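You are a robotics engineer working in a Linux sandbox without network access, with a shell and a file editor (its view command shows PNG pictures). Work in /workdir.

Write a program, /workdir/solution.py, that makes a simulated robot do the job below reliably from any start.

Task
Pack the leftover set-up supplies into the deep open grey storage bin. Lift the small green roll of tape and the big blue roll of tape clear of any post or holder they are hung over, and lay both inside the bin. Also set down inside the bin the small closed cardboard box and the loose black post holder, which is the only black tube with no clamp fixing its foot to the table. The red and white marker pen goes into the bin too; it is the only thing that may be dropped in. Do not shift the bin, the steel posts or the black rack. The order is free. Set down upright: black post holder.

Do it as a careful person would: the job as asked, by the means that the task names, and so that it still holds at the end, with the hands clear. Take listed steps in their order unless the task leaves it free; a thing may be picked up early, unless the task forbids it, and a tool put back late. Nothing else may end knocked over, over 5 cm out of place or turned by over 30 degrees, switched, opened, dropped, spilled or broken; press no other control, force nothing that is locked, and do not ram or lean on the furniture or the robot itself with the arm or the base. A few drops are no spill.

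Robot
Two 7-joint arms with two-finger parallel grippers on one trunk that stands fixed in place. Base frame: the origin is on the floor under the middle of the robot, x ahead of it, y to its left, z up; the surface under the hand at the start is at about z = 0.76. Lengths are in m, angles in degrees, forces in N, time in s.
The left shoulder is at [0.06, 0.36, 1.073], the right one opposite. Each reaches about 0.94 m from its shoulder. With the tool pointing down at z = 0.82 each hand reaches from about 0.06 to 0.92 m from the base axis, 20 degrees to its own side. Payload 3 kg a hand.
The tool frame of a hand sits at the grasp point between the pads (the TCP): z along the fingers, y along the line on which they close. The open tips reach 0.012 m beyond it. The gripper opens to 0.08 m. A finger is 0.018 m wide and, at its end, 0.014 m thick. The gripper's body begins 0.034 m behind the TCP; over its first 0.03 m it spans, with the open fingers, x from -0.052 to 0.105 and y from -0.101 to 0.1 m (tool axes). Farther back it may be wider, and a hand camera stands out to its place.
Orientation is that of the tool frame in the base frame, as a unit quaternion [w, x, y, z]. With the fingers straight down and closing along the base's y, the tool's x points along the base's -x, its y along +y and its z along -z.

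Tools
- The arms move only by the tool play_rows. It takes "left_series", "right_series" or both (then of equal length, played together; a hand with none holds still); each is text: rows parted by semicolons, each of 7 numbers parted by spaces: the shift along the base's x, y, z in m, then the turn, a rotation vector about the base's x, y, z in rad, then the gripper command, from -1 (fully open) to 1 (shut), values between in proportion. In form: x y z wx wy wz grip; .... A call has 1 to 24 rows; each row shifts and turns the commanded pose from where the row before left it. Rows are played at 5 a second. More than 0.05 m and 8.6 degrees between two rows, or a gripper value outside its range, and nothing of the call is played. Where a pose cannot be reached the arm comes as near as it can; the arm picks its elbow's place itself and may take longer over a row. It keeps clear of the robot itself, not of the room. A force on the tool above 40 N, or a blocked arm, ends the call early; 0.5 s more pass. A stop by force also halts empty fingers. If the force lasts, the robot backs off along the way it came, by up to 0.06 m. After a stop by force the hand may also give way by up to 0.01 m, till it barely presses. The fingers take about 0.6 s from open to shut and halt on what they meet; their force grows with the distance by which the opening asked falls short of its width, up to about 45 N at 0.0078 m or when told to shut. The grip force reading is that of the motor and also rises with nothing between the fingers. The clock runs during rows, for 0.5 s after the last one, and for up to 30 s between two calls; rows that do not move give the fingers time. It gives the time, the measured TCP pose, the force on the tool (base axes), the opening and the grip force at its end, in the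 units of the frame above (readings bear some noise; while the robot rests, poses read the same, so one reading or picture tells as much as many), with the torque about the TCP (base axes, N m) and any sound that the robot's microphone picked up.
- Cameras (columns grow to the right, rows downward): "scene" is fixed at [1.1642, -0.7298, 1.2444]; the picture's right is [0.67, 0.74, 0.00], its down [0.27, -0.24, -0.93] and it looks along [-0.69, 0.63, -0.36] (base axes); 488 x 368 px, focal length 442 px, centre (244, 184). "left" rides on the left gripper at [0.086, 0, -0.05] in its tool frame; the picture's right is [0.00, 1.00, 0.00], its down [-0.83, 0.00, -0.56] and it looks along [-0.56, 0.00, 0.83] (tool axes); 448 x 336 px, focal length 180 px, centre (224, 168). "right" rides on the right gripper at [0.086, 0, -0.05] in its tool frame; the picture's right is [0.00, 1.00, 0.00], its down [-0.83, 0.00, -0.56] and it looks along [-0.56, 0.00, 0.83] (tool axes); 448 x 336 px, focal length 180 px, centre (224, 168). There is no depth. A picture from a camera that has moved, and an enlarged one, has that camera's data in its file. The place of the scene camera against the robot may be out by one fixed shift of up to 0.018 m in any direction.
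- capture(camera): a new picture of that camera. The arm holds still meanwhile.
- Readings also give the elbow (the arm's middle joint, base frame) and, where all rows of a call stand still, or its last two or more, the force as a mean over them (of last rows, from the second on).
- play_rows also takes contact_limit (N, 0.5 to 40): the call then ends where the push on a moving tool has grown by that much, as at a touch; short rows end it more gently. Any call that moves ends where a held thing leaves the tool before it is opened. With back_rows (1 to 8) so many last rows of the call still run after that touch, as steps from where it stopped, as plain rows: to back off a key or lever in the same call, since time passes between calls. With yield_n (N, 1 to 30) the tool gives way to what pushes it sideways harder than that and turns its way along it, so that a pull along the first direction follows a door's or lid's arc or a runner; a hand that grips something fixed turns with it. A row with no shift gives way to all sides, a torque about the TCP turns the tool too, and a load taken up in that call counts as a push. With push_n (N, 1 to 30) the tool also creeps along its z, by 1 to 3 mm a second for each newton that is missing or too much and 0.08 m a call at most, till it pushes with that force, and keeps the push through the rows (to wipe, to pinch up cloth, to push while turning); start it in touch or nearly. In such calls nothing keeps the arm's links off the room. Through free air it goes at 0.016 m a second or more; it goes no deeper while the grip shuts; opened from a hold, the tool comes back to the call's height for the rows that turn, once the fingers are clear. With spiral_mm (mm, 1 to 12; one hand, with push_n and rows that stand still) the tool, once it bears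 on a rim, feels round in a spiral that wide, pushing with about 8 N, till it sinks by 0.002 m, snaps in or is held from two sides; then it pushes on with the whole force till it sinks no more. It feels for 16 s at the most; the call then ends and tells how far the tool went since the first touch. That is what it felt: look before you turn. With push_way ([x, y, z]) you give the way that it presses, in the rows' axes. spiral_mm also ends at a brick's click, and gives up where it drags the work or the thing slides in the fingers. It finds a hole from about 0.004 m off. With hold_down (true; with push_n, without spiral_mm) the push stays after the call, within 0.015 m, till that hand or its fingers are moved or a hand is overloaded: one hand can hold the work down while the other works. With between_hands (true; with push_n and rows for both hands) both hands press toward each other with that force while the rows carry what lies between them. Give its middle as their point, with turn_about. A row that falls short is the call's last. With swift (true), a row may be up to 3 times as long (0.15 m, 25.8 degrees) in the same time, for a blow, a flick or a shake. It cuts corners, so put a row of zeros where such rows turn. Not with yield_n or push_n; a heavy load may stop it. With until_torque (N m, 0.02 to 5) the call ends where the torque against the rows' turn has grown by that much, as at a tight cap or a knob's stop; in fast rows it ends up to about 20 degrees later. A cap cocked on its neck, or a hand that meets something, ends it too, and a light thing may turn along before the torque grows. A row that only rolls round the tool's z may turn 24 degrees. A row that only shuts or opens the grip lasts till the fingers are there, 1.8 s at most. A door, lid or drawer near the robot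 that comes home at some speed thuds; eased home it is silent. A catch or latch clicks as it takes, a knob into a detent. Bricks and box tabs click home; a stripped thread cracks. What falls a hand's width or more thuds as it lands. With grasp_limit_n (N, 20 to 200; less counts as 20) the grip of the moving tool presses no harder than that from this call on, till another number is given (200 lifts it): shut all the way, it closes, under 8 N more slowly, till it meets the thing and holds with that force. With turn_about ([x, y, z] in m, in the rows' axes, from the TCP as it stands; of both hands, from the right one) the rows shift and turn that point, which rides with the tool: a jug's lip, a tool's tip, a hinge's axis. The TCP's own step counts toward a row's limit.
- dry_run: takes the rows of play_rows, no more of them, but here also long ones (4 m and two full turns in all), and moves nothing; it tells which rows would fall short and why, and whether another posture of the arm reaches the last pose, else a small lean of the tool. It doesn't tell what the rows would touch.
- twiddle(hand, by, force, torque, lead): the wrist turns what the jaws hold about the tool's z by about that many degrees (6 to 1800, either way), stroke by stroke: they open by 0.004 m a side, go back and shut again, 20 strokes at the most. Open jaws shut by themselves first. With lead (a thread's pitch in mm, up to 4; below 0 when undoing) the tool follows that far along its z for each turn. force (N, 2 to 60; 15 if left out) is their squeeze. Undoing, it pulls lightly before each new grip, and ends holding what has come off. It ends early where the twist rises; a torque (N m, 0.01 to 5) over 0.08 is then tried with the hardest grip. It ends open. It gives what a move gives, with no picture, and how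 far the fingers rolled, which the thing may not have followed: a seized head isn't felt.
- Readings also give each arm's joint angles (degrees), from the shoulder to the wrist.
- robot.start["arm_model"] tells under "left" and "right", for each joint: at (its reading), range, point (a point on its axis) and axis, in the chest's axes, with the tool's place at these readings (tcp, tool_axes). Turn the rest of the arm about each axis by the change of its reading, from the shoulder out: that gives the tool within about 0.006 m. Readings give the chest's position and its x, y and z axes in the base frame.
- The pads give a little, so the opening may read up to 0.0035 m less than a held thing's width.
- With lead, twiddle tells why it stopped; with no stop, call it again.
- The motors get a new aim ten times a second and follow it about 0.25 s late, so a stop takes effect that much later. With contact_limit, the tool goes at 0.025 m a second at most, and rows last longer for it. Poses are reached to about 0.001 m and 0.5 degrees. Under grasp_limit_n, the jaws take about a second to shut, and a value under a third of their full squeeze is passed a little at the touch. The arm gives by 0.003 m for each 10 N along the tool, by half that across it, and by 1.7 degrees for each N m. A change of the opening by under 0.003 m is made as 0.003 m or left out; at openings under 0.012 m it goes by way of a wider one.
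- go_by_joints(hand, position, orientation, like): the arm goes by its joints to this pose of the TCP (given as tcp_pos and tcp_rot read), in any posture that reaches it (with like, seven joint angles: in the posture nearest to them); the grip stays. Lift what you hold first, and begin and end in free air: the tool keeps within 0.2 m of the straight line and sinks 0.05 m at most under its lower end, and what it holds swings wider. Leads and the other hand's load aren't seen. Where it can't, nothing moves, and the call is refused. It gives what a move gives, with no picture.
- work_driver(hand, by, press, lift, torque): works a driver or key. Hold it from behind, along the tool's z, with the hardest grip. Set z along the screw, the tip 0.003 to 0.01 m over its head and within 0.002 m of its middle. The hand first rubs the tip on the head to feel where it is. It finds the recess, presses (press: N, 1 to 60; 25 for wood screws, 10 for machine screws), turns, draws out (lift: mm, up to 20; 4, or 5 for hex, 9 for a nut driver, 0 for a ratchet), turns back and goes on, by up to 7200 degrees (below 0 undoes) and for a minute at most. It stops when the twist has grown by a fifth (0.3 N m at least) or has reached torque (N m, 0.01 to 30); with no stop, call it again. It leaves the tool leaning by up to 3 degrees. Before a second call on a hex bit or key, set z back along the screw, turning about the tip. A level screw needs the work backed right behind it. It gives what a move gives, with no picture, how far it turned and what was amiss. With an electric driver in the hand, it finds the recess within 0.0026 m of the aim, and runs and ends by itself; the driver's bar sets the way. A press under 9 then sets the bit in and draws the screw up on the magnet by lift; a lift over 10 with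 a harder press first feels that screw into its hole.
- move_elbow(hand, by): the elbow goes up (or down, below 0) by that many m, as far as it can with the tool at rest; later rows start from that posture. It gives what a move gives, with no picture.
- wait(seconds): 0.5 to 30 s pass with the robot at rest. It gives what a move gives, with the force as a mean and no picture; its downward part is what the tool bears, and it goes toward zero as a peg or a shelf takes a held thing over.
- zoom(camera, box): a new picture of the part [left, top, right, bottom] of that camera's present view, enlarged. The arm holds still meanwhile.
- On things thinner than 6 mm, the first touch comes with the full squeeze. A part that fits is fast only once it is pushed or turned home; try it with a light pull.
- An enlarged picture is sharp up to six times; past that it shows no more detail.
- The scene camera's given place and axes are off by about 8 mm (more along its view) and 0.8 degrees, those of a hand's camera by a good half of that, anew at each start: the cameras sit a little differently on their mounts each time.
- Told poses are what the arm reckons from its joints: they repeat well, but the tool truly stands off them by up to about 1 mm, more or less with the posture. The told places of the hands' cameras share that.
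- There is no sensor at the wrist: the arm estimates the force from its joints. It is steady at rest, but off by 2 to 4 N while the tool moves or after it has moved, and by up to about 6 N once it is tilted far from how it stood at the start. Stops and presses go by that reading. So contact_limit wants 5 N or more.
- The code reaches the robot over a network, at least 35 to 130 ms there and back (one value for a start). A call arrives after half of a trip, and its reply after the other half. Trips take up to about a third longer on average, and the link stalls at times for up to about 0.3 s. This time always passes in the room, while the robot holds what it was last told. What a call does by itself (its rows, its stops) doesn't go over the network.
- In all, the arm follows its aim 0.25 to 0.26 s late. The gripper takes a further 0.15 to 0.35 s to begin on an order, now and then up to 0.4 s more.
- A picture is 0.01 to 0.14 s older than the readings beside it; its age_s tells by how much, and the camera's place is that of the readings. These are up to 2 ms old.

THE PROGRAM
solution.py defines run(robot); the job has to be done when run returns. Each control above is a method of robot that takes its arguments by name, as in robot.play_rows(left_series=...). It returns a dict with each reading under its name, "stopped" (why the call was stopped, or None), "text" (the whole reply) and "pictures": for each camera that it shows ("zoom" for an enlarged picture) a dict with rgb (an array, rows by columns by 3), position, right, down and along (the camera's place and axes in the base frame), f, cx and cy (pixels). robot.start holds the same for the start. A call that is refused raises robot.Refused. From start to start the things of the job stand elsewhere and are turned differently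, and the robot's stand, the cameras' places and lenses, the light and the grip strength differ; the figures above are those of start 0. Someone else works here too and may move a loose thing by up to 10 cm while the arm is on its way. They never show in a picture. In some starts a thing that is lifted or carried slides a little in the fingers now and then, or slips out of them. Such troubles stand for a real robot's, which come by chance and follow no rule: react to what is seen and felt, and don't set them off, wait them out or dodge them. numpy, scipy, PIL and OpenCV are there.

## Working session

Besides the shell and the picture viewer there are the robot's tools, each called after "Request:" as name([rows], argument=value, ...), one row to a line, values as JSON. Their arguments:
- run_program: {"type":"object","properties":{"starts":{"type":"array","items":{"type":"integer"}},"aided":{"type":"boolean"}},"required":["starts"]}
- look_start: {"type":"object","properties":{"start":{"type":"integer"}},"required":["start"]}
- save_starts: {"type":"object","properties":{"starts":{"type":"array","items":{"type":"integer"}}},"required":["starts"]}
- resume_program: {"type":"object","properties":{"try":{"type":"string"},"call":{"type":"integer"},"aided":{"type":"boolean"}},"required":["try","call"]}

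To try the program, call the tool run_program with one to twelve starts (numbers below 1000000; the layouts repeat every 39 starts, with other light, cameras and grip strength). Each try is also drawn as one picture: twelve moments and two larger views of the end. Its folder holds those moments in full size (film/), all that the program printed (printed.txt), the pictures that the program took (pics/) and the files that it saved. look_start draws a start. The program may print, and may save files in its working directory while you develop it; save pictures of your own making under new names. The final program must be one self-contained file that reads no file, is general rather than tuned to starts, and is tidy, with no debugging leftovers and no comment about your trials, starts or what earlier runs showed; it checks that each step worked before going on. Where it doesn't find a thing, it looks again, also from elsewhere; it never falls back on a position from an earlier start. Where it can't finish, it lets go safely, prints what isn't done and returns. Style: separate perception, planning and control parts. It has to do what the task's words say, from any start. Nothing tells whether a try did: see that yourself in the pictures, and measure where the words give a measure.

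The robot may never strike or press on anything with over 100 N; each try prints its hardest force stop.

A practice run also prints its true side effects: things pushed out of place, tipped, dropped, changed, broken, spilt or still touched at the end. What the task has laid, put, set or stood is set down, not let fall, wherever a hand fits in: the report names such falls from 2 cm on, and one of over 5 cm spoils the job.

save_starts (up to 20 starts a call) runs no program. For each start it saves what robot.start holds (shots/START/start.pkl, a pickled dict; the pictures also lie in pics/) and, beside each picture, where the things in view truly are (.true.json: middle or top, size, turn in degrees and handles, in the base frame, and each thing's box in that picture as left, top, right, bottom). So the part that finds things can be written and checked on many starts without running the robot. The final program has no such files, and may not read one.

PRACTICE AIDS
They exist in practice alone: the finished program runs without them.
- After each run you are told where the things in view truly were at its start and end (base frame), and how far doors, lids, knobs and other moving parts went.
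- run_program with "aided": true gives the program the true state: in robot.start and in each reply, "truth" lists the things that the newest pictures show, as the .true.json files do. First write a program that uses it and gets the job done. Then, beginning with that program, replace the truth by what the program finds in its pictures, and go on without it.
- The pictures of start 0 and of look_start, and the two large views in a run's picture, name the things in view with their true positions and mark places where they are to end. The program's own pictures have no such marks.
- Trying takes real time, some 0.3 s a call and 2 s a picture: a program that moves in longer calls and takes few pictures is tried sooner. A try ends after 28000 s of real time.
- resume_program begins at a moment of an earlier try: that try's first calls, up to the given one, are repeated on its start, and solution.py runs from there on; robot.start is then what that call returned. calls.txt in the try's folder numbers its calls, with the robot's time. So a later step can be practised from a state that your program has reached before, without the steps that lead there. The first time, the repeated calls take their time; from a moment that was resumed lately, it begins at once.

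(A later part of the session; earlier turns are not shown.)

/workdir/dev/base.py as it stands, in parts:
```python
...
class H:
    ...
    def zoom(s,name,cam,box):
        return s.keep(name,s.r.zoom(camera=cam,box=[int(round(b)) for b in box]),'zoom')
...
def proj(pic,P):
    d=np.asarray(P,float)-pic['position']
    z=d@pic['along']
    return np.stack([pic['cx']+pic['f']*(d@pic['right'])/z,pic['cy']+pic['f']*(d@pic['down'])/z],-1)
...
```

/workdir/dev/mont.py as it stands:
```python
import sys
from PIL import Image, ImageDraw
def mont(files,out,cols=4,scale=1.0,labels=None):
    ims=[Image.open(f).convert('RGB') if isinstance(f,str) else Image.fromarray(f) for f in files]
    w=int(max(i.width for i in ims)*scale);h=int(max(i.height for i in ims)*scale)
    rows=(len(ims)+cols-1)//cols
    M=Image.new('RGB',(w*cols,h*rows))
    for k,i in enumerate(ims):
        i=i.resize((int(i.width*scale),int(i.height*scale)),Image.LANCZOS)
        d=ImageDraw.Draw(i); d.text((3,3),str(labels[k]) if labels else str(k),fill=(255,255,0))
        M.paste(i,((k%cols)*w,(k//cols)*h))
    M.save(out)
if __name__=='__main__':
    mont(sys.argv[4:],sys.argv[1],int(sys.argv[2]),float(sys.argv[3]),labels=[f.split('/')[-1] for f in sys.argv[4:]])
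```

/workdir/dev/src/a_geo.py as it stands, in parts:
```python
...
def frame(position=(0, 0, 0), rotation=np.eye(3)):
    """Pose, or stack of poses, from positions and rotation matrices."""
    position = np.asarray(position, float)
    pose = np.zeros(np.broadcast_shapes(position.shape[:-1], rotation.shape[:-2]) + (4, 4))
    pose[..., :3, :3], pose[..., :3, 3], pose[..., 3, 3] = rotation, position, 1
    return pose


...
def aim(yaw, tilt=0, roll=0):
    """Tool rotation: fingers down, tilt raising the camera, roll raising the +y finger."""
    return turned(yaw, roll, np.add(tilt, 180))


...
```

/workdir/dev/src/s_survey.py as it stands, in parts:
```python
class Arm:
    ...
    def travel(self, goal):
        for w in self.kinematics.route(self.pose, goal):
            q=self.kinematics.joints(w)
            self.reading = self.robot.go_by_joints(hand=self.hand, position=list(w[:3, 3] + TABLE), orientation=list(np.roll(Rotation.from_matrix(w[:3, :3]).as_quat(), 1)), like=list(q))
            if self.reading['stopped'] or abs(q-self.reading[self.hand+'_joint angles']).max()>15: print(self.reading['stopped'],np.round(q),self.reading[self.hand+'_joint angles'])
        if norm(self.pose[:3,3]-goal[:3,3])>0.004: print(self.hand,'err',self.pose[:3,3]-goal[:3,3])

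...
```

Request:
run_program(starts=[39,40,41,42,43,44,55,59,64,67,72,77], aided=true)

```text
start 39: the program ran to its end; ended at 46 s after 29 calls; force stops 0; side effects: none; picture: runs/011_start39/film.png
truly, at the start (base frame, m): masking tape middle [0.57, 0.033, 0.772], turned -90.0 degrees; parts bin top [0.524, -0.217, 0.764], turned 83.0 degrees; short screw box middle [0.673, -0.514, 0.785], turned -178.0 degrees; insulating tape middle [0.71, 0.235, 0.784], turned -90.0 degrees; tall post holder middle [0.565, 0.05, 0.795], turned -90.0 degrees; marker pen middle [0.618, 0.269, 0.769], turned 62.0 degrees; parts bin middle [0.524, -0.217, 0.822], turned 83.0 degrees; long optical post middle [0.71, 0.229, 0.803], turned -90.0 degrees; upper mirror knob middle [0.717, 0.018, 0.862], turned to 0.0 degrees (shut 0.0, open 120.0); short optical post middle [0.71, 0.19, 0.791], turned -90.0 degrees; lower mirror knob middle [0.741, 0.042, 0.828], turned to 0.0 degrees (shut 0.0, open 120.0); post rack middle [0.71, 0.17, 0.773], turned -90.0 degrees; medium optical post middle [0.8, 0.12, 0.79], turned -90.0 degrees; freshly glued glass cube middle [0.79, 0.27, 0.775], turned -105.0 degrees; freshly glued mirror middle [0.8, 0.2, 0.768], turned -80.0 degrees; lid middle [0.72, 0.46, 0.81], turned -90.0 degrees
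truly, at the end (base frame, m): masking tape middle [0.57, 0.033, 0.772], turned -90.0 degrees; parts bin top [0.524, -0.217, 0.764], turned 83.0 degrees; short screw box middle [0.673, -0.514, 0.785], turned -178.0 degrees; insulating tape middle [0.71, 0.235, 0.784], turned -90.0 degrees; tall post holder middle [0.565, 0.05, 0.795], turned -90.0 degrees; marker pen middle [0.618, 0.269, 0.769], turned 62.0 degrees; parts bin middle [0.524, -0.217, 0.822], turned 83.0 degrees
truly, parts that move: upper mirror knob turns from 0 (shut) to 120 (open) degrees: 0 at the start, 0 to 0 on the way, 0 at the end; lower mirror knob turns from 0 (shut) to 120 (open) degrees: 0 at the start, 0 to 0 on the way, 0 at the end; waveplate lever turns from 0 (shut) to 46 (open) degrees: -0 at the start, -0 to -0 on the way, -0 at the end; filter wheel turns from 0 (shut) to 270 (open) degrees: 0 at the start, 0 to 0 on the way, 0 at the end; beam shutter slides from 0 (shut) to 25 (open) mm: 0 at the start, 0 to 0 on the way, 0 at the end

start 40: the program ran to its end; ended at 41 s after 29 calls; force stops 0; side effects: none; picture: runs/011_start40/film.png
truly, at the start (base frame, m): masking tape middle [0.52, 0.083, 0.772], turned -90.0 degrees; parts bin top [0.482, -0.167, 0.764], turned -162.0 degrees; short screw box middle [0.426, -0.465, 0.785], turned 137.0 degrees; insulating tape middle [0.66, 0.285, 0.784], turned -90.0 degrees; tall post holder middle [0.515, 0.1, 0.795], turned -90.0 degrees; marker pen middle [0.541, 0.356, 0.769], turned -95.0 degrees; parts bin middle [0.482, -0.167, 0.822], turned -162.0 degrees; upper mirror knob middle [0.667, 0.068, 0.862], turned to 0.0 degrees (shut 0.0, open 120.0); lower mirror knob middle [0.691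, 0.092, 0.828], turned to 0.0 degrees (shut 0.0, open 120.0); long optical post middle [0.66, 0.279, 0.803], turned -90.0 degrees; short optical post middle [0.66, 0.24, 0.791], turned -90.0 degrees; beam shutter middle [0.71, -0.392, 0.865], slid to 0.0 (shut 0.0, open 0.025); medium optical post middle [0.75, 0.17, 0.79], turned -90.0 degrees; filter wheel middle [0.734, -0.318, 0.845], turned to 0.0 degrees (shut 0.0, open 270.0); post rack middle [0.66, 0.22, 0.773], turned -90.0 degrees; waveplate lever middle [0.714, -0.128, 0.854], turned to -0.0 degrees (shut 0.0, open 46.0)
truly, at the end (base frame, m): masking tape middle [0.52, 0.083, 0.772], turned -90.0 degrees; parts bin top [0.482, -0.167, 0.764], turned -162.0 degrees; short screw box middle [0.426, -0.465, 0.785], turned 137.0 degrees; insulating tape middle [0.66, 0.285, 0.784], turned -90.0 degrees; tall post holder middle [0.515, 0.1, 0.795], turned -90.0 degrees; marker pen middle [0.541, 0.356, 0.769], turned -95.0 degrees; parts bin middle [0.482, -0.167, 0.822], turned -162.0 degrees
truly, parts that move: upper mirror knob turns from 0 (shut) to 120 (open) degrees: 0 at the start, 0 to 0 on the way, 0 at the end; lower mirror knob turns from 0 (shut) to 120 (open) degrees: 0 at the start, 0 to 0 on the way, 0 at the end; beam shutter slides from 0 (shut) to 25 (open) mm: 0 at the start, 0 to 0 on the way, 0 at the end; filter wheel turns from 0 (shut) to 270 (open) degrees: 0 at the start, 0 to 0 on the way, 0 at the end; waveplate lever turns from 0 (shut) to 46 (open) degrees: -0 at the start, -0 to -0 on the way, -0 at the end; laser key switch turns from 0 (shut) to 90 (open) degrees: 0 at the start, 0 to 0 on the way, 0 at the end

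start 41: the program ran to its end; ended at 40 s after 29 calls; force stops 0; side effects: none; picture: runs/011_start41/film.png
truly, at the start (base frame, m): masking tape middle [0.67, 0.133, 0.772], turned -90.0 degrees; parts bin top [0.624, -0.08, 0.764], turned 28.0 degrees; short screw box middle [0.729, -0.347, 0.785], turned 152.0 degrees; insulating tape middle [0.81, 0.335, 0.784], turned -90.0 degrees; tall post holder middle [0.665, 0.15, 0.795], turned -90.0 degrees; marker pen middle [0.556, 0.289, 0.769], turned 77.0 degrees; parts bin middle [0.624, -0.08, 0.822], turned 28.0 degrees; upper mirror knob middle [0.817, 0.118, 0.862], turned to 0.0 degrees (shut 0.0, open 120.0); beam shutter middle [0.86, -0.342, 0.865], slid to 0.0 (shut 0.0, open 0.025); hex key middle [0.785, -0.19, 0.762], turned -90.0 degrees; long optical post middle [0.81, 0.329, 0.803], turned -90.0 degrees; lower mirror knob middle [0.841, 0.142, 0.828], turned to 0.0 degrees (shut 0.0, open 120.0); waveplate lever middle [0.864, -0.079, 0.854], turned to -0.0 degrees (shut 0.0, open 46.0); filter wheel middle [0.884, -0.268, 0.845], turned to 0.0 degrees (shut 0.0, open 270.0); short optical post middle [0.81, 0.29, 0.791], turned -90.0 degrees; post rack middle [0.81, 0.27, 0.773], turned -90.0 degrees
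truly, at the end (base frame, m): masking tape middle [0.67, 0.133, 0.772], turned -90.0 degrees; parts bin top [0.624, -0.08, 0.764], turned 28.0 degrees; short screw box middle [0.729, -0.347, 0.785], turned 152.0 degrees; insulating tape middle [0.81, 0.335, 0.784], turned -90.0 degrees; tall post holder middle [0.665, 0.15, 0.795], turned -90.0 degrees; marker pen middle [0.556, 0.289, 0.769], turned 77.0 degrees; parts bin middle [0.624, -0.08, 0.822], turned 28.0 degrees
truly, parts that move: upper mirror knob turns from 0 (shut) to 120 (open) degrees: 0 at the start, 0 to 0 on the way, 0 at the end; beam shutter slides from 0 (shut) to 25 (open) mm: 0 at the start, 0 to 0 on the way, 0 at the end; lower mirror knob turns from 0 (shut) to 120 (open) degrees: 0 at the start, 0 to 0 on the way, 0 at the end; waveplate lever turns from 0 (shut) to 46 (open) degrees: -0 at the start, -0 to -0 on the way, -0 at the end; filter wheel turns from 0 (shut) to 270 (open) degrees: 0 at the start, 0 to 0 on the way, 0 at the end

start 42: the program ran to its end; ended at 42 s after 29 calls; force stops 0; side effects: none; picture: runs/011_start42/film.png
truly, at the start (base frame, m): masking tape middle [0.57, 0.033, 0.772], turned -90.0 degrees; parts bin top [0.505, -0.253, 0.764], turned 75.0 degrees; short screw box middle [0.487, -0.404, 0.785], turned -174.0 degrees; insulating tape middle [0.71, 0.235, 0.784], turned -90.0 degrees; tall post holder middle [0.565, 0.05, 0.795], turned -90.0 degrees; marker pen middle [0.616, 0.402, 0.769], turned -88.0 degrees; parts bin middle [0.505, -0.253, 0.822], turned 75.0 degrees; upper mirror knob middle [0.717, 0.018, 0.862], turned to 0.0 degrees (shut 0.0, open 120.0); lower mirror knob middle [0.741, 0.042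, 0.828], turned to 0.0 degrees (shut 0.0, open 120.0); short optical post middle [0.71, 0.19, 0.791], turned -90.0 degrees; long optical post middle [0.71, 0.229, 0.803], turned -90.0 degrees; hex key middle [0.685, -0.29, 0.762], turned -90.0 degrees; post rack middle [0.71, 0.17, 0.773], turned -90.0 degrees; beam shutter middle [0.76, -0.442, 0.865], slid to 0.0 (shut 0.0, open 0.025); waveplate lever middle [0.764, -0.179, 0.854], turned to -0.0 degrees (shut 0.0, open 46.0); medium optical post middle [0.8, 0.12, 0.79], turned -90.0 degrees
truly, at the end (base frame, m): masking tape middle [0.57, 0.033, 0.772], turned -90.0 degrees; parts bin top [0.505, -0.253, 0.764], turned 75.0 degrees; short screw box middle [0.487, -0.404, 0.785], turned -174.0 degrees; insulating tape middle [0.71, 0.235, 0.784], turned -90.0 degrees; tall post holder middle [0.565, 0.05, 0.795], turned -90.0 degrees; marker pen middle [0.616, 0.402, 0.769], turned -88.0 degrees; parts bin middle [0.505, -0.253, 0.822], turned 75.0 degrees
truly, parts that move: upper mirror knob turns from 0 (shut) to 120 (open) degrees: 0 at the start, 0 to 0 on the way, 0 at the end; lower mirror knob turns from 0 (shut) to 120 (open) degrees: 0 at the start, 0 to 0 on the way, 0 at the end; beam shutter slides from 0 (shut) to 25 (open) mm: 0 at the start, 0 to 0 on the way, 0 at the end; waveplate lever turns from 0 (shut) to 46 (open) degrees: -0 at the start, -0 to -0 on the way, -0 at the end; filter wheel turns from 0 (shut) to 270 (open) degrees: 0 at the start, 0 to 0 on the way, 0 at the end; meter hold button slides from 0 (shut) to 4 (open) mm: -0 at the start, -0 to -0 on the way, -0 at the end

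start 43: the program ran to its end; ended at 42 s after 29 calls; force stops 0; side effects: none; picture: runs/011_start43/film.png
truly, at the start (base frame, m): masking tape middle [0.72, 0.083, 0.772], turned -90.0 degrees; parts bin top [0.646, -0.163, 0.764], turned -10.0 degrees; short screw box middle [0.707, -0.364, 0.785], turned 70.0 degrees; insulating tape middle [0.86, 0.285, 0.784], turned -90.0 degrees; tall post holder middle [0.715, 0.1, 0.795], turned -90.0 degrees; marker pen middle [0.841, 0.423, 0.769], turned 149.0 degrees; parts bin middle [0.646, -0.163, 0.822], turned -10.0 degrees
truly, at the end (base frame, m): masking tape middle [0.72, 0.083, 0.772], turned -90.0 degrees; parts bin top [0.646, -0.163, 0.764], turned -10.0 degrees; short screw box middle [0.707, -0.364, 0.785], turned 70.0 degrees; insulating tape middle [0.86, 0.285, 0.784], turned -90.0 degrees; tall post holder middle [0.715, 0.1, 0.795], turned -90.0 degrees; marker pen middle [0.841, 0.423, 0.769], turned 149.0 degrees; parts bin middle [0.646, -0.163, 0.822], turned -10.0 degrees
truly, parts that move: upper mirror knob turns from 0 (shut) to 120 (open) degrees: 0 at the start, 0 to 0 on the way, 0 at the end; lower mirror knob turns from 0 (shut) to 120 (open) degrees: 0 at the start, 0 to 0 on the way, 0 at the end; waveplate lever turns from 0 (shut) to 46 (open) degrees: -0 at the start, -0 to -0 on the way, -0 at the end; filter wheel turns from 0 (shut) to 270 (open) degrees: 0 at the start, 0 to 0 on the way, 0 at the end; beam shutter slides from 0 (shut) to 25 (open) mm: 0 at the start, 0 to 0 on the way, 0 at the end

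start 44: the program ran to its end; ended at 41 s after 29 calls; force stops 0; side effects: none; picture: runs/011_start44/film.png
truly, at the start (base frame, m): masking tape middle [0.62, 0.133, 0.772], turned -90.0 degrees; parts bin top [0.609, -0.143, 0.764], turned -175.0 degrees; short screw box middle [0.57, -0.392, 0.785], turned -169.0 degrees; insulating tape middle [0.76, 0.335, 0.784], turned -90.0 degrees; tall post holder middle [0.615, 0.15, 0.795], turned -90.0 degrees; marker pen middle [0.573, 0.311, 0.769], turned -76.0 degrees; parts bin middle [0.609, -0.143, 0.822], turned -175.0 degrees; upper mirror knob middle [0.767, 0.118, 0.862], turned to 0.0 degrees (shut 0.0, open 120.0); waveplate lever middle [0.814, -0.078, 0.854], turned to -0.0 degrees (shut 0.0, open 46.0); beam shutter middle [0.81, -0.342, 0.865], slid to 0.0 (shut 0.0, open 0.025); filter wheel middle [0.834, -0.268, 0.845], turned to 0.0 degrees (shut 0.0, open 270.0); hex key middle [0.735, -0.19, 0.762], turned -90.0 degrees; lower mirror knob middle [0.791, 0.142, 0.828], turned to 0.0 degrees (shut 0.0, open 120.0); long optical post middle [0.76, 0.329, 0.803], turned -90.0 degrees; short optical post middle [0.76, 0.29, 0.791], turned -90.0 degrees
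truly, at the end (base frame, m): masking tape middle [0.62, 0.133, 0.772], turned -90.0 degrees; parts bin top [0.609, -0.143, 0.764], turned -175.0 degrees; short screw box middle [0.57, -0.392, 0.785], turned -169.0 degrees; insulating tape middle [0.76, 0.335, 0.784], turned -90.0 degrees; tall post holder middle [0.615, 0.15, 0.795], turned -90.0 degrees; marker pen middle [0.573, 0.311, 0.769], turned -76.0 degrees; parts bin middle [0.609, -0.143, 0.822], turned -175.0 degrees
truly, parts that move: upper mirror knob turns from 0 (shut) to 120 (open) degrees: 0 at the start, 0 to 0 on the way, 0 at the end; waveplate lever turns from 0 (shut) to 46 (open) degrees: -0 at the start, -0 to -0 on the way, -0 at the end; beam shutter slides from 0 (shut) to 25 (open) mm: 0 at the start, 0 to 0 on the way, 0 at the end; filter wheel turns from 0 (shut) to 270 (open) degrees: 0 at the start, 0 to 0 on the way, 0 at the end; lower mirror knob turns from 0 (shut) to 120 (open) degrees: 0 at the start, 0 to 0 on the way, 0 at the end

start 55: the program ran to its end; ended at 40 s after 29 calls; force stops 0; side effects: none; picture: runs/011_start55/film.png
truly, at the start (base frame, m): masking tape middle [0.67, 0.233, 0.772], turned -90.0 degrees; parts bin top [0.595, -0.034, 0.764], turned 103.0 degrees; short screw box middle [0.524, -0.208, 0.785], turned -87.0 degrees; insulating tape middle [0.81, 0.435, 0.784], turned -90.0 degrees; tall post holder middle [0.665, 0.25, 0.795], turned -90.0 degrees; marker pen middle [0.59, 0.394, 0.769], turned 177.0 degrees; parts bin middle [0.595, -0.034, 0.822], turned 103.0 degrees
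truly, at the end (base frame, m): masking tape middle [0.67, 0.233, 0.772], turned -90.0 degrees; parts bin top [0.595, -0.034, 0.764], turned 103.0 degrees; short screw box middle [0.524, -0.208, 0.785], turned -87.0 degrees; insulating tape middle [0.81, 0.435, 0.784], turned -90.0 degrees; tall post holder middle [0.665, 0.25, 0.795], turned -90.0 degrees; marker pen middle [0.59, 0.394, 0.769], turned 177.0 degrees; parts bin middle [0.595, -0.034, 0.822], turned 103.0 degrees
truly, parts that move: upper mirror knob turns from 0 (shut) to 120 (open) degrees: 0 at the start, 0 to 0 on the way, 0 at the end; lower mirror knob turns from 0 (shut) to 120 (open) degrees: 0 at the start, 0 to 0 on the way, 0 at the end; waveplate lever turns from 0 (shut) to 46 (open) degrees: -0 at the start, -0 to -0 on the way, -0 at the end; filter wheel turns from 0 (shut) to 270 (open) degrees: 0 at the start, 0 to 0 on the way, 0 at the end; beam shutter slides from 0 (shut) to 25 (open) mm: 0 at the start, 0 to 0 on the way, 0 at the end

start 59: the program ran to its end; ended at 43 s after 29 calls; force stops 0; side effects: none; picture: runs/011_start59/film.png
truly, at the start (base frame, m): masking tape middle [0.57, 0.233, 0.772], turned -90.0 degrees; parts bin top [0.503, 0.008, 0.764], turned 89.0 degrees; short screw box middle [0.568, -0.347, 0.785], turned -144.0 degrees; insulating tape middle [0.71, 0.435, 0.784], turned -90.0 degrees; tall post holder middle [0.566, 0.25, 0.795], turned -90.0 degrees; marker pen middle [0.46, 0.334, 0.769], turned 105.0 degrees; parts bin middle [0.503, 0.008, 0.822], turned 89.0 degrees; beam shutter middle [0.76, -0.242, 0.865], slid to 0.0 (shut 0.0, open 0.025); upper mirror knob middle [0.717, 0.218, 0.862], turned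 to 0.0 degrees (shut 0.0, open 120.0); filter wheel middle [0.784, -0.168, 0.845], turned to 0.0 degrees (shut 0.0, open 270.0); lower mirror knob middle [0.741, 0.242, 0.828], turned to 0.0 degrees (shut 0.0, open 120.0); short optical post middle [0.71, 0.39, 0.791], turned -90.0 degrees; long optical post middle [0.71, 0.429, 0.803], turned -90.0 degrees; hex key middle [0.685, -0.09, 0.762], turned -90.0 degrees; waveplate lever middle [0.764, 0.021, 0.854], turned to -0.0 degrees (shut 0.0, open 46.0); post rack middle [0.71, 0.37, 0.773], turned -90.0 degrees
truly, at the end (base frame, m): masking tape middle [0.57, 0.233, 0.772], turned -90.0 degrees; parts bin top [0.503, 0.008, 0.764], turned 89.0 degrees; short screw box middle [0.568, -0.347, 0.785], turned -144.0 degrees; insulating tape middle [0.71, 0.435, 0.784], turned -90.0 degrees; tall post holder middle [0.566, 0.25, 0.795], turned -90.0 degrees; marker pen middle [0.46, 0.334, 0.769], turned 105.0 degrees; parts bin middle [0.503, 0.008, 0.822], turned 89.0 degrees
truly, parts that move: beam shutter slides from 0 (shut) to 25 (open) mm: 0 at the start, 0 to 0 on the way, 0 at the end; upper mirror knob turns from 0 (shut) to 120 (open) degrees: 0 at the start, 0 to 0 on the way, 0 at the end; filter wheel turns from 0 (shut) to 270 (open) degrees: 0 at the start, 0 to 0 on the way, 0 at the end; lower mirror knob turns from 0 (shut) to 120 (open) degrees: 0 at the start, 0 to 0 on the way, 0 at the end; waveplate lever turns from 0 (shut) to 46 (open) degrees: -0 at the start, -0 to -0 on the way, -0 at the end

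start 64: the program crashed; ended at 7 s after 7 calls; force stops 0; side effects: none; picture: runs/011_start64/film.png
truly, at the start (base frame, m): masking tape middle [0.52, 0.233, 0.772], turned -90.0 degrees; parts bin top [0.459, -0.003, 0.764], turned 125.0 degrees; short screw box middle [0.616, -0.233, 0.785], turned -84.0 degrees; insulating tape middle [0.66, 0.435, 0.784], turned -90.0 degrees; tall post holder middle [0.516, 0.25, 0.795], turned -90.0 degrees; marker pen middle [0.566, 0.459, 0.769], turned -74.0 degrees; parts bin middle [0.459, -0.003, 0.822], turned 125.0 degrees; beam shutter middle [0.71, -0.242, 0.865], slid to 0.0 (shut 0.0, open 0.025); filter wheel middle [0.734, -0.168, 0.845], turned to 0.0 degrees (shut 0.0, open 270.0); waveplate lever middle [0.714, 0.021, 0.854], turned to -0.0 degrees (shut 0.0, open 46.0); beam block on its post middle [0.87, -0.16, 0.825], turned 0.0 degrees; red filter on its post middle [0.87, -0.235, 0.822], turned 0.0 degrees; hex key middle [0.635, -0.09, 0.762], turned -90.0 degrees; grey filter on its post middle [0.87, -0.31, 0.822], turned 0.0 degrees; cured mirror middle [0.633, 0.05, 0.768], turned -98.0 degrees; upper mirror knob middle [0.667, 0.218, 0.862], turned to 0.0 degrees (shut 0.0, open 120.0)
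truly, at the end (base frame, m): masking tape middle [0.52, 0.233, 0.772], turned -90.0 degrees; parts bin top [0.459, -0.003, 0.764], turned 125.0 degrees; short screw box middle [0.616, -0.233, 0.785], turned -84.0 degrees; insulating tape middle [0.66, 0.435, 0.784], turned -90.0 degrees; tall post holder middle [0.516, 0.25, 0.795], turned -90.0 degrees; marker pen middle [0.566, 0.459, 0.769], turned -74.0 degrees; parts bin middle [0.459, -0.003, 0.822], turned 125.0 degrees; waveplate lever middle [0.714, 0.021, 0.854], turned to -0.0 degrees (shut 0.0, open 46.0); beam shutter middle [0.71, -0.242, 0.865], slid to 0.0 (shut 0.0, open 0.025); upper mirror knob middle [0.667, 0.218, 0.862], turned to 0.0 degrees (shut 0.0, open 120.0); cured mirror middle [0.633, 0.05, 0.768], turned -98.0 degrees; filter wheel middle [0.734, -0.168, 0.845], turned to 0.0 degrees (shut 0.0, open 270.0); hex key middle [0.635, -0.09, 0.762], turned -90.0 degrees; lower mirror knob middle [0.691, 0.242, 0.828], turned to 0.0 degrees (shut 0.0, open 120.0); beam block on its post middle [0.87, -0.16, 0.825], turned 0.0 degrees; red filter on its post middle [0.87, -0.235, 0.822], turned 0.0 degrees
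truly, parts that move: beam shutter slides from 0 (shut) to 25 (open) mm: 0 at the start, 0 to 0 on the way, 0 at the end; filter wheel turns from 0 (shut) to 270 (open) degrees: 0 at the start, 0 to 0 on the way, 0 at the end; waveplate lever turns from 0 (shut) to 46 (open) degrees: -0 at the start, -0 to -0 on the way, -0 at the end; upper mirror knob turns from 0 (shut) to 120 (open) degrees: 0 at the start, 0 to 0 on the way, 0 at the end; lower mirror knob turns from 0 (shut) to 120 (open) degrees: 0 at the start, 0 to 0 on the way, 0 at the end
stopped (right hand): the arm was blocked; the commanded pose is now the measured one [100.  22. -99.  86.  22.  97.   3.] [43.2, 15.6, -29.9, 90.0, 6.5, 82.1, 14.1]
stopped (right hand): the arm was blocked; the commanded pose is now the measured one [ 100.   16. -104.   62.   19.  121.    5.] [43.7, 15.3, -30.9, 89.4, 6.5, 82.9, 13.8]
right err [ 0.1475  0.0362 -0.298 ]
Traceback (most recent call last):
  File "solution.py", line 205, in run
    arms[h].travel(frame((x, y, 0.28), aim(yaw, tilt)))
    ~~~~~~~~~~~~~~^^^^^^^^^^^^^^^^^^^^^^^^^^^^^^^^^^^^^
  File "solution.py", line 191, in travel
    self.reading = self.robot.go_by_joints(hand=self.hand, position=list(w[:3, 3] + TABLE), orientation=list(np.roll(Rotation.from_matrix(w[:3, :3]).as_quat(), 1)), like=list(q))
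                   ~~~~~~~~~~~~~~~~~~~~~~~^^^^^^^^^^^^^^^^^^^^^^^^^^^^^^^^^^^^^^^^^^^^^^^^^^^^^^^^^^^^^^^^^^^^^^^^^^^^^^^^^^^^^^^^^^^^^^^^^^^^^^^^^^^^^^^^^^^^^^^^^^^^^^^^^^^^^^^^
Refused: it found no way there; nothing moved

start 67: the program ran to its end; ended at 40 s after 29 calls; force stops 0; side effects: none; picture: runs/011_start67/film.png
truly, at the start (base frame, m): masking tape middle [0.67, 0.233, 0.772], turned -90.0 degrees; parts bin top [0.586, -0.049, 0.764], turned -168.0 degrees; short screw box middle [0.7, -0.28, 0.785], turned 111.0 degrees; insulating tape middle [0.81, 0.435, 0.784], turned -90.0 degrees; tall post holder middle [0.665, 0.25, 0.795], turned -90.0 degrees; marker pen middle [0.61, 0.414, 0.769], turned -84.0 degrees; parts bin middle [0.586, -0.049, 0.822], turned -168.0 degrees; upper mirror knob middle [0.817, 0.218, 0.862], turned to 0.0 degrees (shut 0.0, open 120.0); beam shutter middle [0.86, -0.242, 0.865], slid to 0.0 (shut 0.0, open 0.025); filter wheel middle [0.884, -0.168, 0.845], turned to 0.0 degrees (shut 0.0, open 270.0); waveplate lever middle [0.864, 0.022, 0.854], turned to -0.0 degrees (shut 0.0, open 46.0)
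truly, at the end (base frame, m): masking tape middle [0.67, 0.233, 0.772], turned -90.0 degrees; parts bin top [0.586, -0.049, 0.764], turned -168.0 degrees; short screw box middle [0.7, -0.28, 0.785], turned 111.0 degrees; insulating tape middle [0.81, 0.435, 0.784], turned -90.0 degrees; tall post holder middle [0.665, 0.25, 0.795], turned -90.0 degrees; marker pen middle [0.61, 0.414, 0.769], turned -84.0 degrees; parts bin middle [0.586, -0.049, 0.822], turned -168.0 degrees
truly, parts that move: upper mirror knob turns from 0 (shut) to 120 (open) degrees: 0 at the start, 0 to 0 on the way, 0 at the end; beam shutter slides from 0 (shut) to 25 (open) mm: 0 at the start, 0 to 0 on the way, 0 at the end; filter wheel turns from 0 (shut) to 270 (open) degrees: 0 at the start, 0 to 0 on the way, 0 at the end; waveplate lever turns from 0 (shut) to 46 (open) degrees: -0 at the start, -0 to -0 on the way, -0 at the end; lower mirror knob turns from 0 (shut) to 120 (open) degrees: 0 at the start, 0 to 0 on the way, 0 at the end

start 72: the program ran to its end; ended at 42 s after 30 calls; force stops 0; side effects: none; picture: runs/011_start72/film.png
truly, at the start (base frame, m): masking tape middle [0.57, 0.233, 0.772], turned -90.0 degrees; parts bin top [0.505, -0.025, 0.764], turned 31.0 degrees; short screw box middle [0.457, -0.328, 0.785], turned -24.0 degrees; insulating tape middle [0.71, 0.435, 0.784], turned -90.0 degrees; tall post holder middle [0.566, 0.25, 0.795], turned -90.0 degrees; marker pen middle [0.482, 0.494, 0.769], turned 169.0 degrees; parts bin middle [0.505, -0.025, 0.822], turned 31.0 degrees; beam shutter middle [0.76, -0.242, 0.865], slid to 0.0 (shut 0.0, open 0.025); filter wheel middle [0.784, -0.168, 0.845], turned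 to 0.0 degrees (shut 0.0, open 270.0); waveplate lever middle [0.764, 0.021, 0.854], turned to -0.0 degrees (shut 0.0, open 46.0); hex key middle [0.685, -0.09, 0.762], turned -90.0 degrees; long optical post middle [0.71, 0.429, 0.803], turned -90.0 degrees; upper mirror knob middle [0.717, 0.218, 0.862], turned to 0.0 degrees (shut 0.0, open 120.0); beam block on its post middle [0.92, -0.16, 0.825], turned 0.0 degrees; cured mirror middle [0.683, 0.05, 0.768], turned -98.0 degrees; short optical post middle [0.71, 0.39, 0.791], turned -90.0 degrees
truly, at the end (base frame, m): masking tape middle [0.57, 0.233, 0.772], turned -90.0 degrees; parts bin top [0.505, -0.025, 0.764], turned 31.0 degrees; short screw box middle [0.457, -0.328, 0.785], turned -24.0 degrees; insulating tape middle [0.71, 0.435, 0.784], turned -90.0 degrees; tall post holder middle [0.566, 0.25, 0.795], turned -90.0 degrees; marker pen middle [0.482, 0.494, 0.769], turned 169.0 degrees; parts bin middle [0.505, -0.025, 0.822], turned 31.0 degrees
truly, parts that move: beam shutter slides from 0 (shut) to 25 (open) mm: 0 at the start, 0 to 0 on the way, 0 at the end; filter wheel turns from 0 (shut) to 270 (open) degrees: 0 at the start, 0 to 0 on the way, 0 at the end; waveplate lever turns from 0 (shut) to 46 (open) degrees: -0 at the start, -0 to -0 on the way, -0 at the end; upper mirror knob turns from 0 (shut) to 120 (open) degrees: 0 at the start, 0 to 0 on the way, 0 at the end; lower mirror knob turns from 0 (shut) to 120 (open) degrees: 0 at the start, 0 to 0 on the way, 0 at the end

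start 77: the program ran to its end; ended at 41 s after 29 calls; force stops 0; side effects: none; picture: runs/011_start77/film.png
truly, at the start (base frame, m): masking tape middle [0.52, 0.183, 0.772], turned -90.0 degrees; parts bin top [0.457, -0.022, 0.764], turned -120.0 degrees; short screw box middle [0.566, -0.35, 0.785], turned -164.0 degrees; insulating tape middle [0.66, 0.385, 0.784], turned -90.0 degrees; tall post holder middle [0.516, 0.2, 0.795], turned -90.0 degrees; marker pen middle [0.542, 0.366, 0.769], turned -10.0 degrees; parts bin middle [0.457, -0.022, 0.822], turned -120.0 degrees; beam shutter middle [0.71, -0.292, 0.865], slid to 0.0 (shut 0.0, open 0.025); filter wheel middle [0.734, -0.218, 0.845], turned to 0.0 degrees (shut 0.0, open 270.0); upper mirror knob middle [0.667, 0.168, 0.862], turned to 0.0 degrees (shut 0.0, open 120.0); waveplate lever middle [0.714, -0.029, 0.854], turned to -0.0 degrees (shut 0.0, open 46.0); lower mirror knob middle [0.691, 0.192, 0.828], turned to 0.0 degrees (shut 0.0, open 120.0); long optical post middle [0.66, 0.379, 0.803], turned -90.0 degrees; beam block on its post middle [0.87, -0.21, 0.825], turned 0.0 degrees; short optical post middle [0.66, 0.34, 0.791], turned -90.0 degrees; hex key middle [0.635, -0.14, 0.762], turned -90.0 degrees
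truly, at the end (base frame, m): masking tape middle [0.52, 0.183, 0.772], turned -90.0 degrees; parts bin top [0.457, -0.022, 0.764], turned -120.0 degrees; short screw box middle [0.566, -0.35, 0.785], turned -164.0 degrees; insulating tape middle [0.66, 0.385, 0.784], turned -90.0 degrees; tall post holder middle [0.516, 0.2, 0.795], turned -90.0 degrees; marker pen middle [0.542, 0.366, 0.769], turned -10.0 degrees; parts bin middle [0.457, -0.022, 0.822], turned -120.0 degrees
truly, parts that move: beam shutter slides from 0 (shut) to 25 (open) mm: 0 at the start, 0 to 0 on the way, 0 at the end; filter wheel turns from 0 (shut) to 270 (open) degrees: 0 at the start, 0 to 0 on the way, 0 at the end; upper mirror knob turns from 0 (shut) to 120 (open) degrees: 0 at the start, 0 to 0 on the way, 0 at the end; waveplate lever turns from 0 (shut) to 46 (open) degrees: -0 at the start, -0 to -0 on the way, -0 at the end; lower mirror knob turns from 0 (shut) to 120 (open) degrees: 0 at the start, 0 to 0 on the way, 0 at the end; meter hold button slides from 0 (shut) to 4 (open) mm: -0 at the start, -0 to -0 on the way, -0 at the end
```

```bash
cd /workdir/dev; cat > src/s_e7.py <<'E'
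def run(robot):
    import pickle
    a=Arm(robot,'left'); log=[]; print(robot.start['text'][-900:])
    for p,g in (((0.40,0.22,0.55),(-100,-50)),((0.30,0.15,0.55),(-90,-55)),((0.62,0.2,0.55),(-120,-55))):
        try: a.travel(frame(p,aim(*g)))
        except robot.Refused as e: print(e); continue
        log.append(robot.capture(camera='left')['pictures']['left'])
        log.append(robot.zoom(camera='left',box=[124,70,324,220])['pictures']['zoom'])
    pickle.dump(log,open('log.pkl','wb'))
E
cat src/a_geo.py src/kin.py src/s_survey.py src/s_e7.py > ../solution.py; cat ../runs/011_start64/calls.txt
```

```text
1 2.1 s go_by_joints
2 3.2 s go_by_joints
3 4.5 s go_by_joints
4 4.5 s capture
5 7.0 s go_by_joints
6 7.1 s capture
```

Request:
resume_program(try="011_start64", call=1)

```text
start 64: the program ran to its end; ended at 12 s after 11 calls; force stops 0; side effects: none; picture: runs/012_start64/film.png
truly, at the start (base frame, m): masking tape middle [0.52, 0.233, 0.772], turned -90.0 degrees; parts bin top [0.459, -0.003, 0.764], turned 125.0 degrees; short screw box middle [0.616, -0.233, 0.785], turned -84.0 degrees; insulating tape middle [0.66, 0.435, 0.784], turned -90.0 degrees; tall post holder middle [0.516, 0.25, 0.795], turned -90.0 degrees; marker pen middle [0.566, 0.459, 0.769], turned -74.0 degrees; parts bin middle [0.459, -0.003, 0.822], turned 125.0 degrees; beam shutter middle [0.71, -0.242, 0.865], slid to 0.0 (shut 0.0, open 0.025); filter wheel middle [0.734, -0.168, 0.845], turned to 0.0 degrees (shut 0.0, open 270.0); waveplate lever middle [0.714, 0.021, 0.854], turned to -0.0 degrees (shut 0.0, open 46.0); beam block on its post middle [0.87, -0.16, 0.825], turned 0.0 degrees; red filter on its post middle [0.87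, -0.235, 0.822], turned 0.0 degrees; hex key middle [0.635, -0.09, 0.762], turned -90.0 degrees; grey filter on its post middle [0.87, -0.31, 0.822], turned 0.0 degrees; cured mirror middle [0.633, 0.05, 0.768], turned -98.0 degrees; upper mirror knob middle [0.667, 0.218, 0.862], turned to 0.0 degrees (shut 0.0, open 120.0)
truly, at the end (base frame, m): masking tape middle [0.52, 0.233, 0.772], turned -90.0 degrees; parts bin top [0.459, -0.003, 0.764], turned 125.0 degrees; short screw box middle [0.616, -0.233, 0.785], turned -84.0 degrees; insulating tape middle [0.66, 0.435, 0.784], turned -90.0 degrees; tall post holder middle [0.516, 0.25, 0.795], turned -90.0 degrees; marker pen middle [0.566, 0.459, 0.769], turned -74.0 degrees; parts bin middle [0.459, -0.003, 0.822], turned 125.0 degrees; beam shutter middle [0.71, -0.242, 0.865], slid to 0.0 (shut 0.0, open 0.025); filter wheel middle [0.734, -0.168, 0.845], turned to 0.0 degrees (shut 0.0, open 270.0); waveplate lever middle [0.714, 0.021, 0.854], turned to -0.0 degrees (shut 0.0, open 46.0); beam block on its post middle [0.87, -0.16, 0.825], turned 0.0 degrees; red filter on its post middle [0.87, -0.235, 0.822], turned 0.0 degrees; hex key middle [0.635, -0.09, 0.762], turned -90.0 degrees; grey filter on its post middle [0.87, -0.31, 0.822], turned 0.0 degrees; cured mirror middle [0.633, 0.05, 0.768], turned -98.0 degrees
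truly, parts that move: beam shutter slides from 0 (shut) to 25 (open) mm: 0 at the start, 0 to 0 on the way, 0 at the end; filter wheel turns from 0 (shut) to 270 (open) degrees: 0 at the start, 0 to 0 on the way, 0 at the end; waveplate lever turns from 0 (shut) to 46 (open) degrees: -0 at the start, -0 to -0 on the way, -0 at the end; upper mirror knob turns from 0 (shut) to 120 (open) degrees: 0 at the start, 0 to 0 on the way, 0 at the end
time_s: 2.1
left_tcp_pos: [0.442, 0.3369, 1.2039]
left_tcp_rot: [0.0, 0.0, 1.0, -0.001]
left_force: [-0.4, -0.9, -1.1]
left_ft_torque: [0.03, -0.03, -0.04]
left_finger_gap: 0.0799
left_gripper_force: 0.1
left_joint angles: [1.4, -31.9, 1.6, 130.2, 0.9, 81.6, 2.6]
left_elbow: [-0.0371, 0.3602, 1.3851]
right_tcp_pos: [0.6481, -0.1804, 1.1334]
right_tcp_rot: [-0.045, 0.014, 0.999, -0.024]
right_force: [-1.5, 0.3, -0.5]
right_ft_torque: [0.09, -0.03, -0.02]
right_finger_gap: 0.0799
right_gripper_force: 0.0
right_joint angles: [43.2, 15.6, -29.9, 90.0, 6.5, 82.1, 14.1]
right_elbow: [0.1998, -0.2849, 1.3582]
the right upper arm leant on something, up to 32 N
chest position: [-0.0002, -0.0001, 1.073]
chest axes: [[1.0, 0.0, 0.0003], [0.0, 1.0, -0.0001], [-0.0003, 0.0001, 1.0]]
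stops so far: 1
stopped (right hand): the arm was blocked; the commanded pose is now the measured one
```

```bash
cd /workdir/dev; python - <<'E'
import pickle,numpy as np
from mont import mont
L=pickle.load(open('../runs/012_start64/log.pkl','rb'))
L=L[0::2]+L[1::2]
mont([(255*(p['rgb'][::-1,::-1]/255.)**0.6).astype(np.uint8) for p in L],'v/a.png',3,1.4)
E
```

```text
(no output)
```

View /workdir/dev/v/a.png

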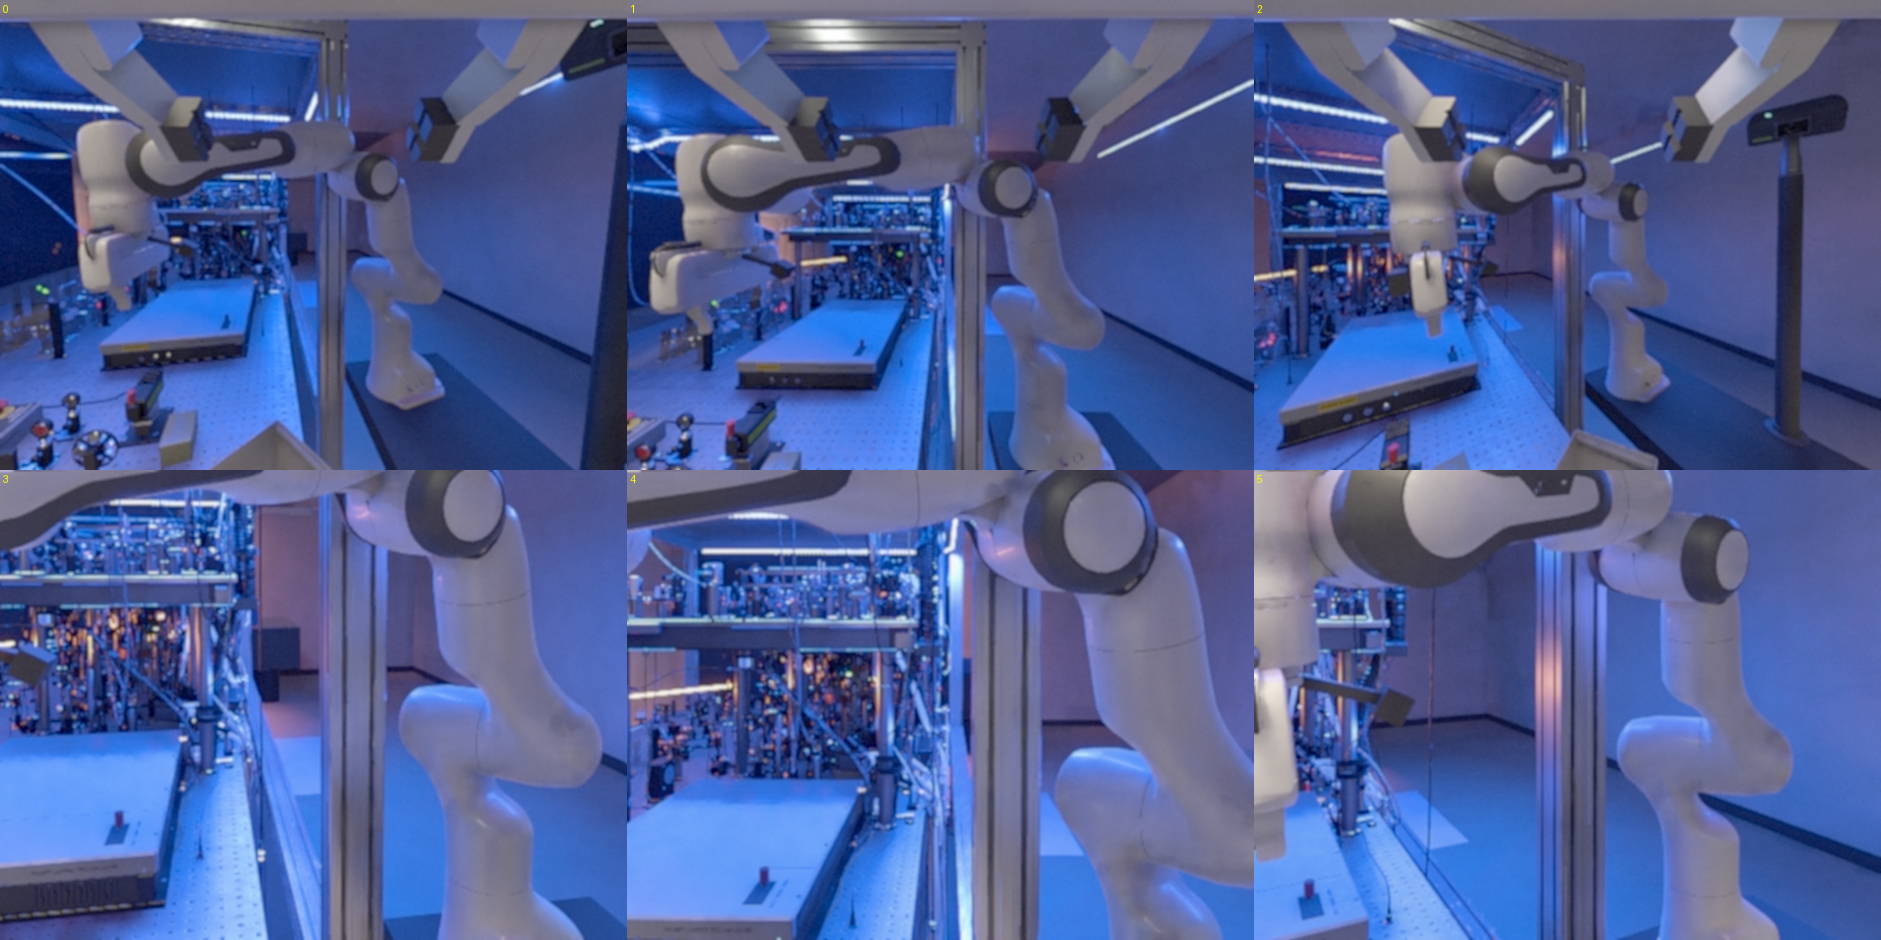

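```bash
cd /workdir/dev; python - <<'E'
from cal0 import *
from mont import mont
L=pickle.load(open('../runs/012_start64/log.pkl','rb'))
m=(0.52,0.233); x0,x1,y0,y1=-0.345,-0.265,-0.755,-0.675
out=[]
for p in L[1::2]:
    sc=1.45
    im=cv2.resize((255*(p['rgb']/255.)**0.55).astype(np.uint8),None,fx=sc,fy=sc,interpolation=cv2.INTER_CUBIC)
    def dots(P,c,r=1):
        for u in proj(p,np.array(P)): cv2.circle(im,tuple(np.int32(u*sc)),r,c,-1)
    for x,y,c in ((x0,y0,(255,0,0)),(x0,y1,(0,255,0)),(x1,y0,(255,255,0)),(x1,y1,(255,255,255))):
        dots([[x+m[0],y+m[1],z] for z in np.arange(0.7,1.5,0.02)],c)
    a=np.radians(43.2); ax=np.array([-np.sin(a),np.cos(a),0]); S=np.array([0.06,-0.36,1.073])
    dots([S+t*ax for t in np.arange(-0.13,0.131,0.026)],(255,0,255),2)
    ax=np.array([-0.255,0.958,-0.134]); dots([np.array([0.1998,-0.2849,1.3582])+t*ax for t in np.arange(-0.11,0.111,0.022)],(0,255,255),2)
    out.append(im[::-1,::-1].copy()); print(p['position'])
mont(out,'v/a.png',3,1)
E
```

```text
[0.4153 0.3115 1.2771]
[0.298  0.2397 1.2695]
[0.6642 0.2781 1.2687]
```

View /workdir/dev/v/a.png

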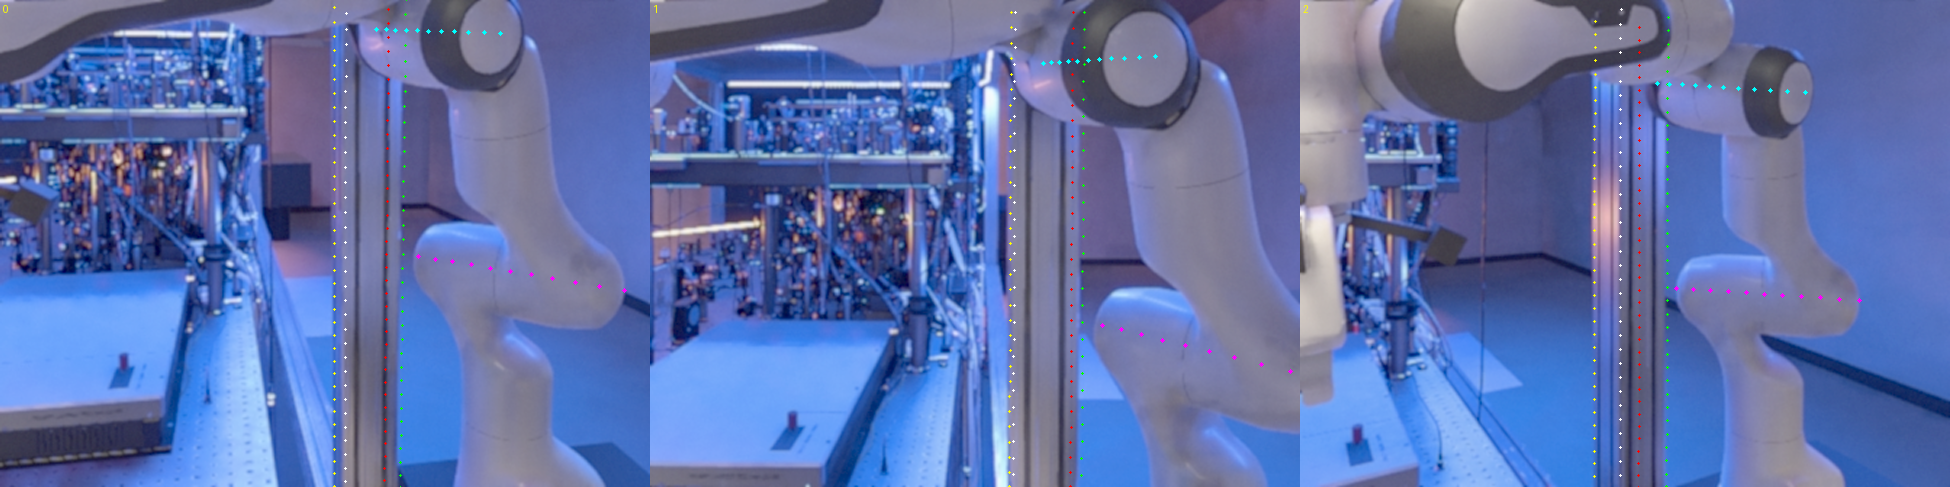

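```bash
cd /workdir/dev
python - <<'E'
import pickle,numpy as np
from mont import mont
for s in (39,40,41): 
    L,T=pickle.load(open(f'../runs/011_start{s}/log.pkl','rb')); print(L[1][3][:3,3].round(3), pickle.load(open(f'../shots/{s-39}/start.pkl','rb'))['right_tcp_pos'])
L,T=pickle.load(open('../runs/011_start42/log.pkl','rb'))
mont([p['rgb'] for h,p,g,_ in L[1:]],'v/a.png',4,1.05)
E
```

```text
[ 0.466 -0.289  0.38 ] [0.4651, -0.2477, 1.134]
[ 0.578 -0.295  0.398] [0.4995, -0.2328, 1.1594]
[ 0.59  -0.214  0.337] [0.5034, -0.2119, 1.1789]
```

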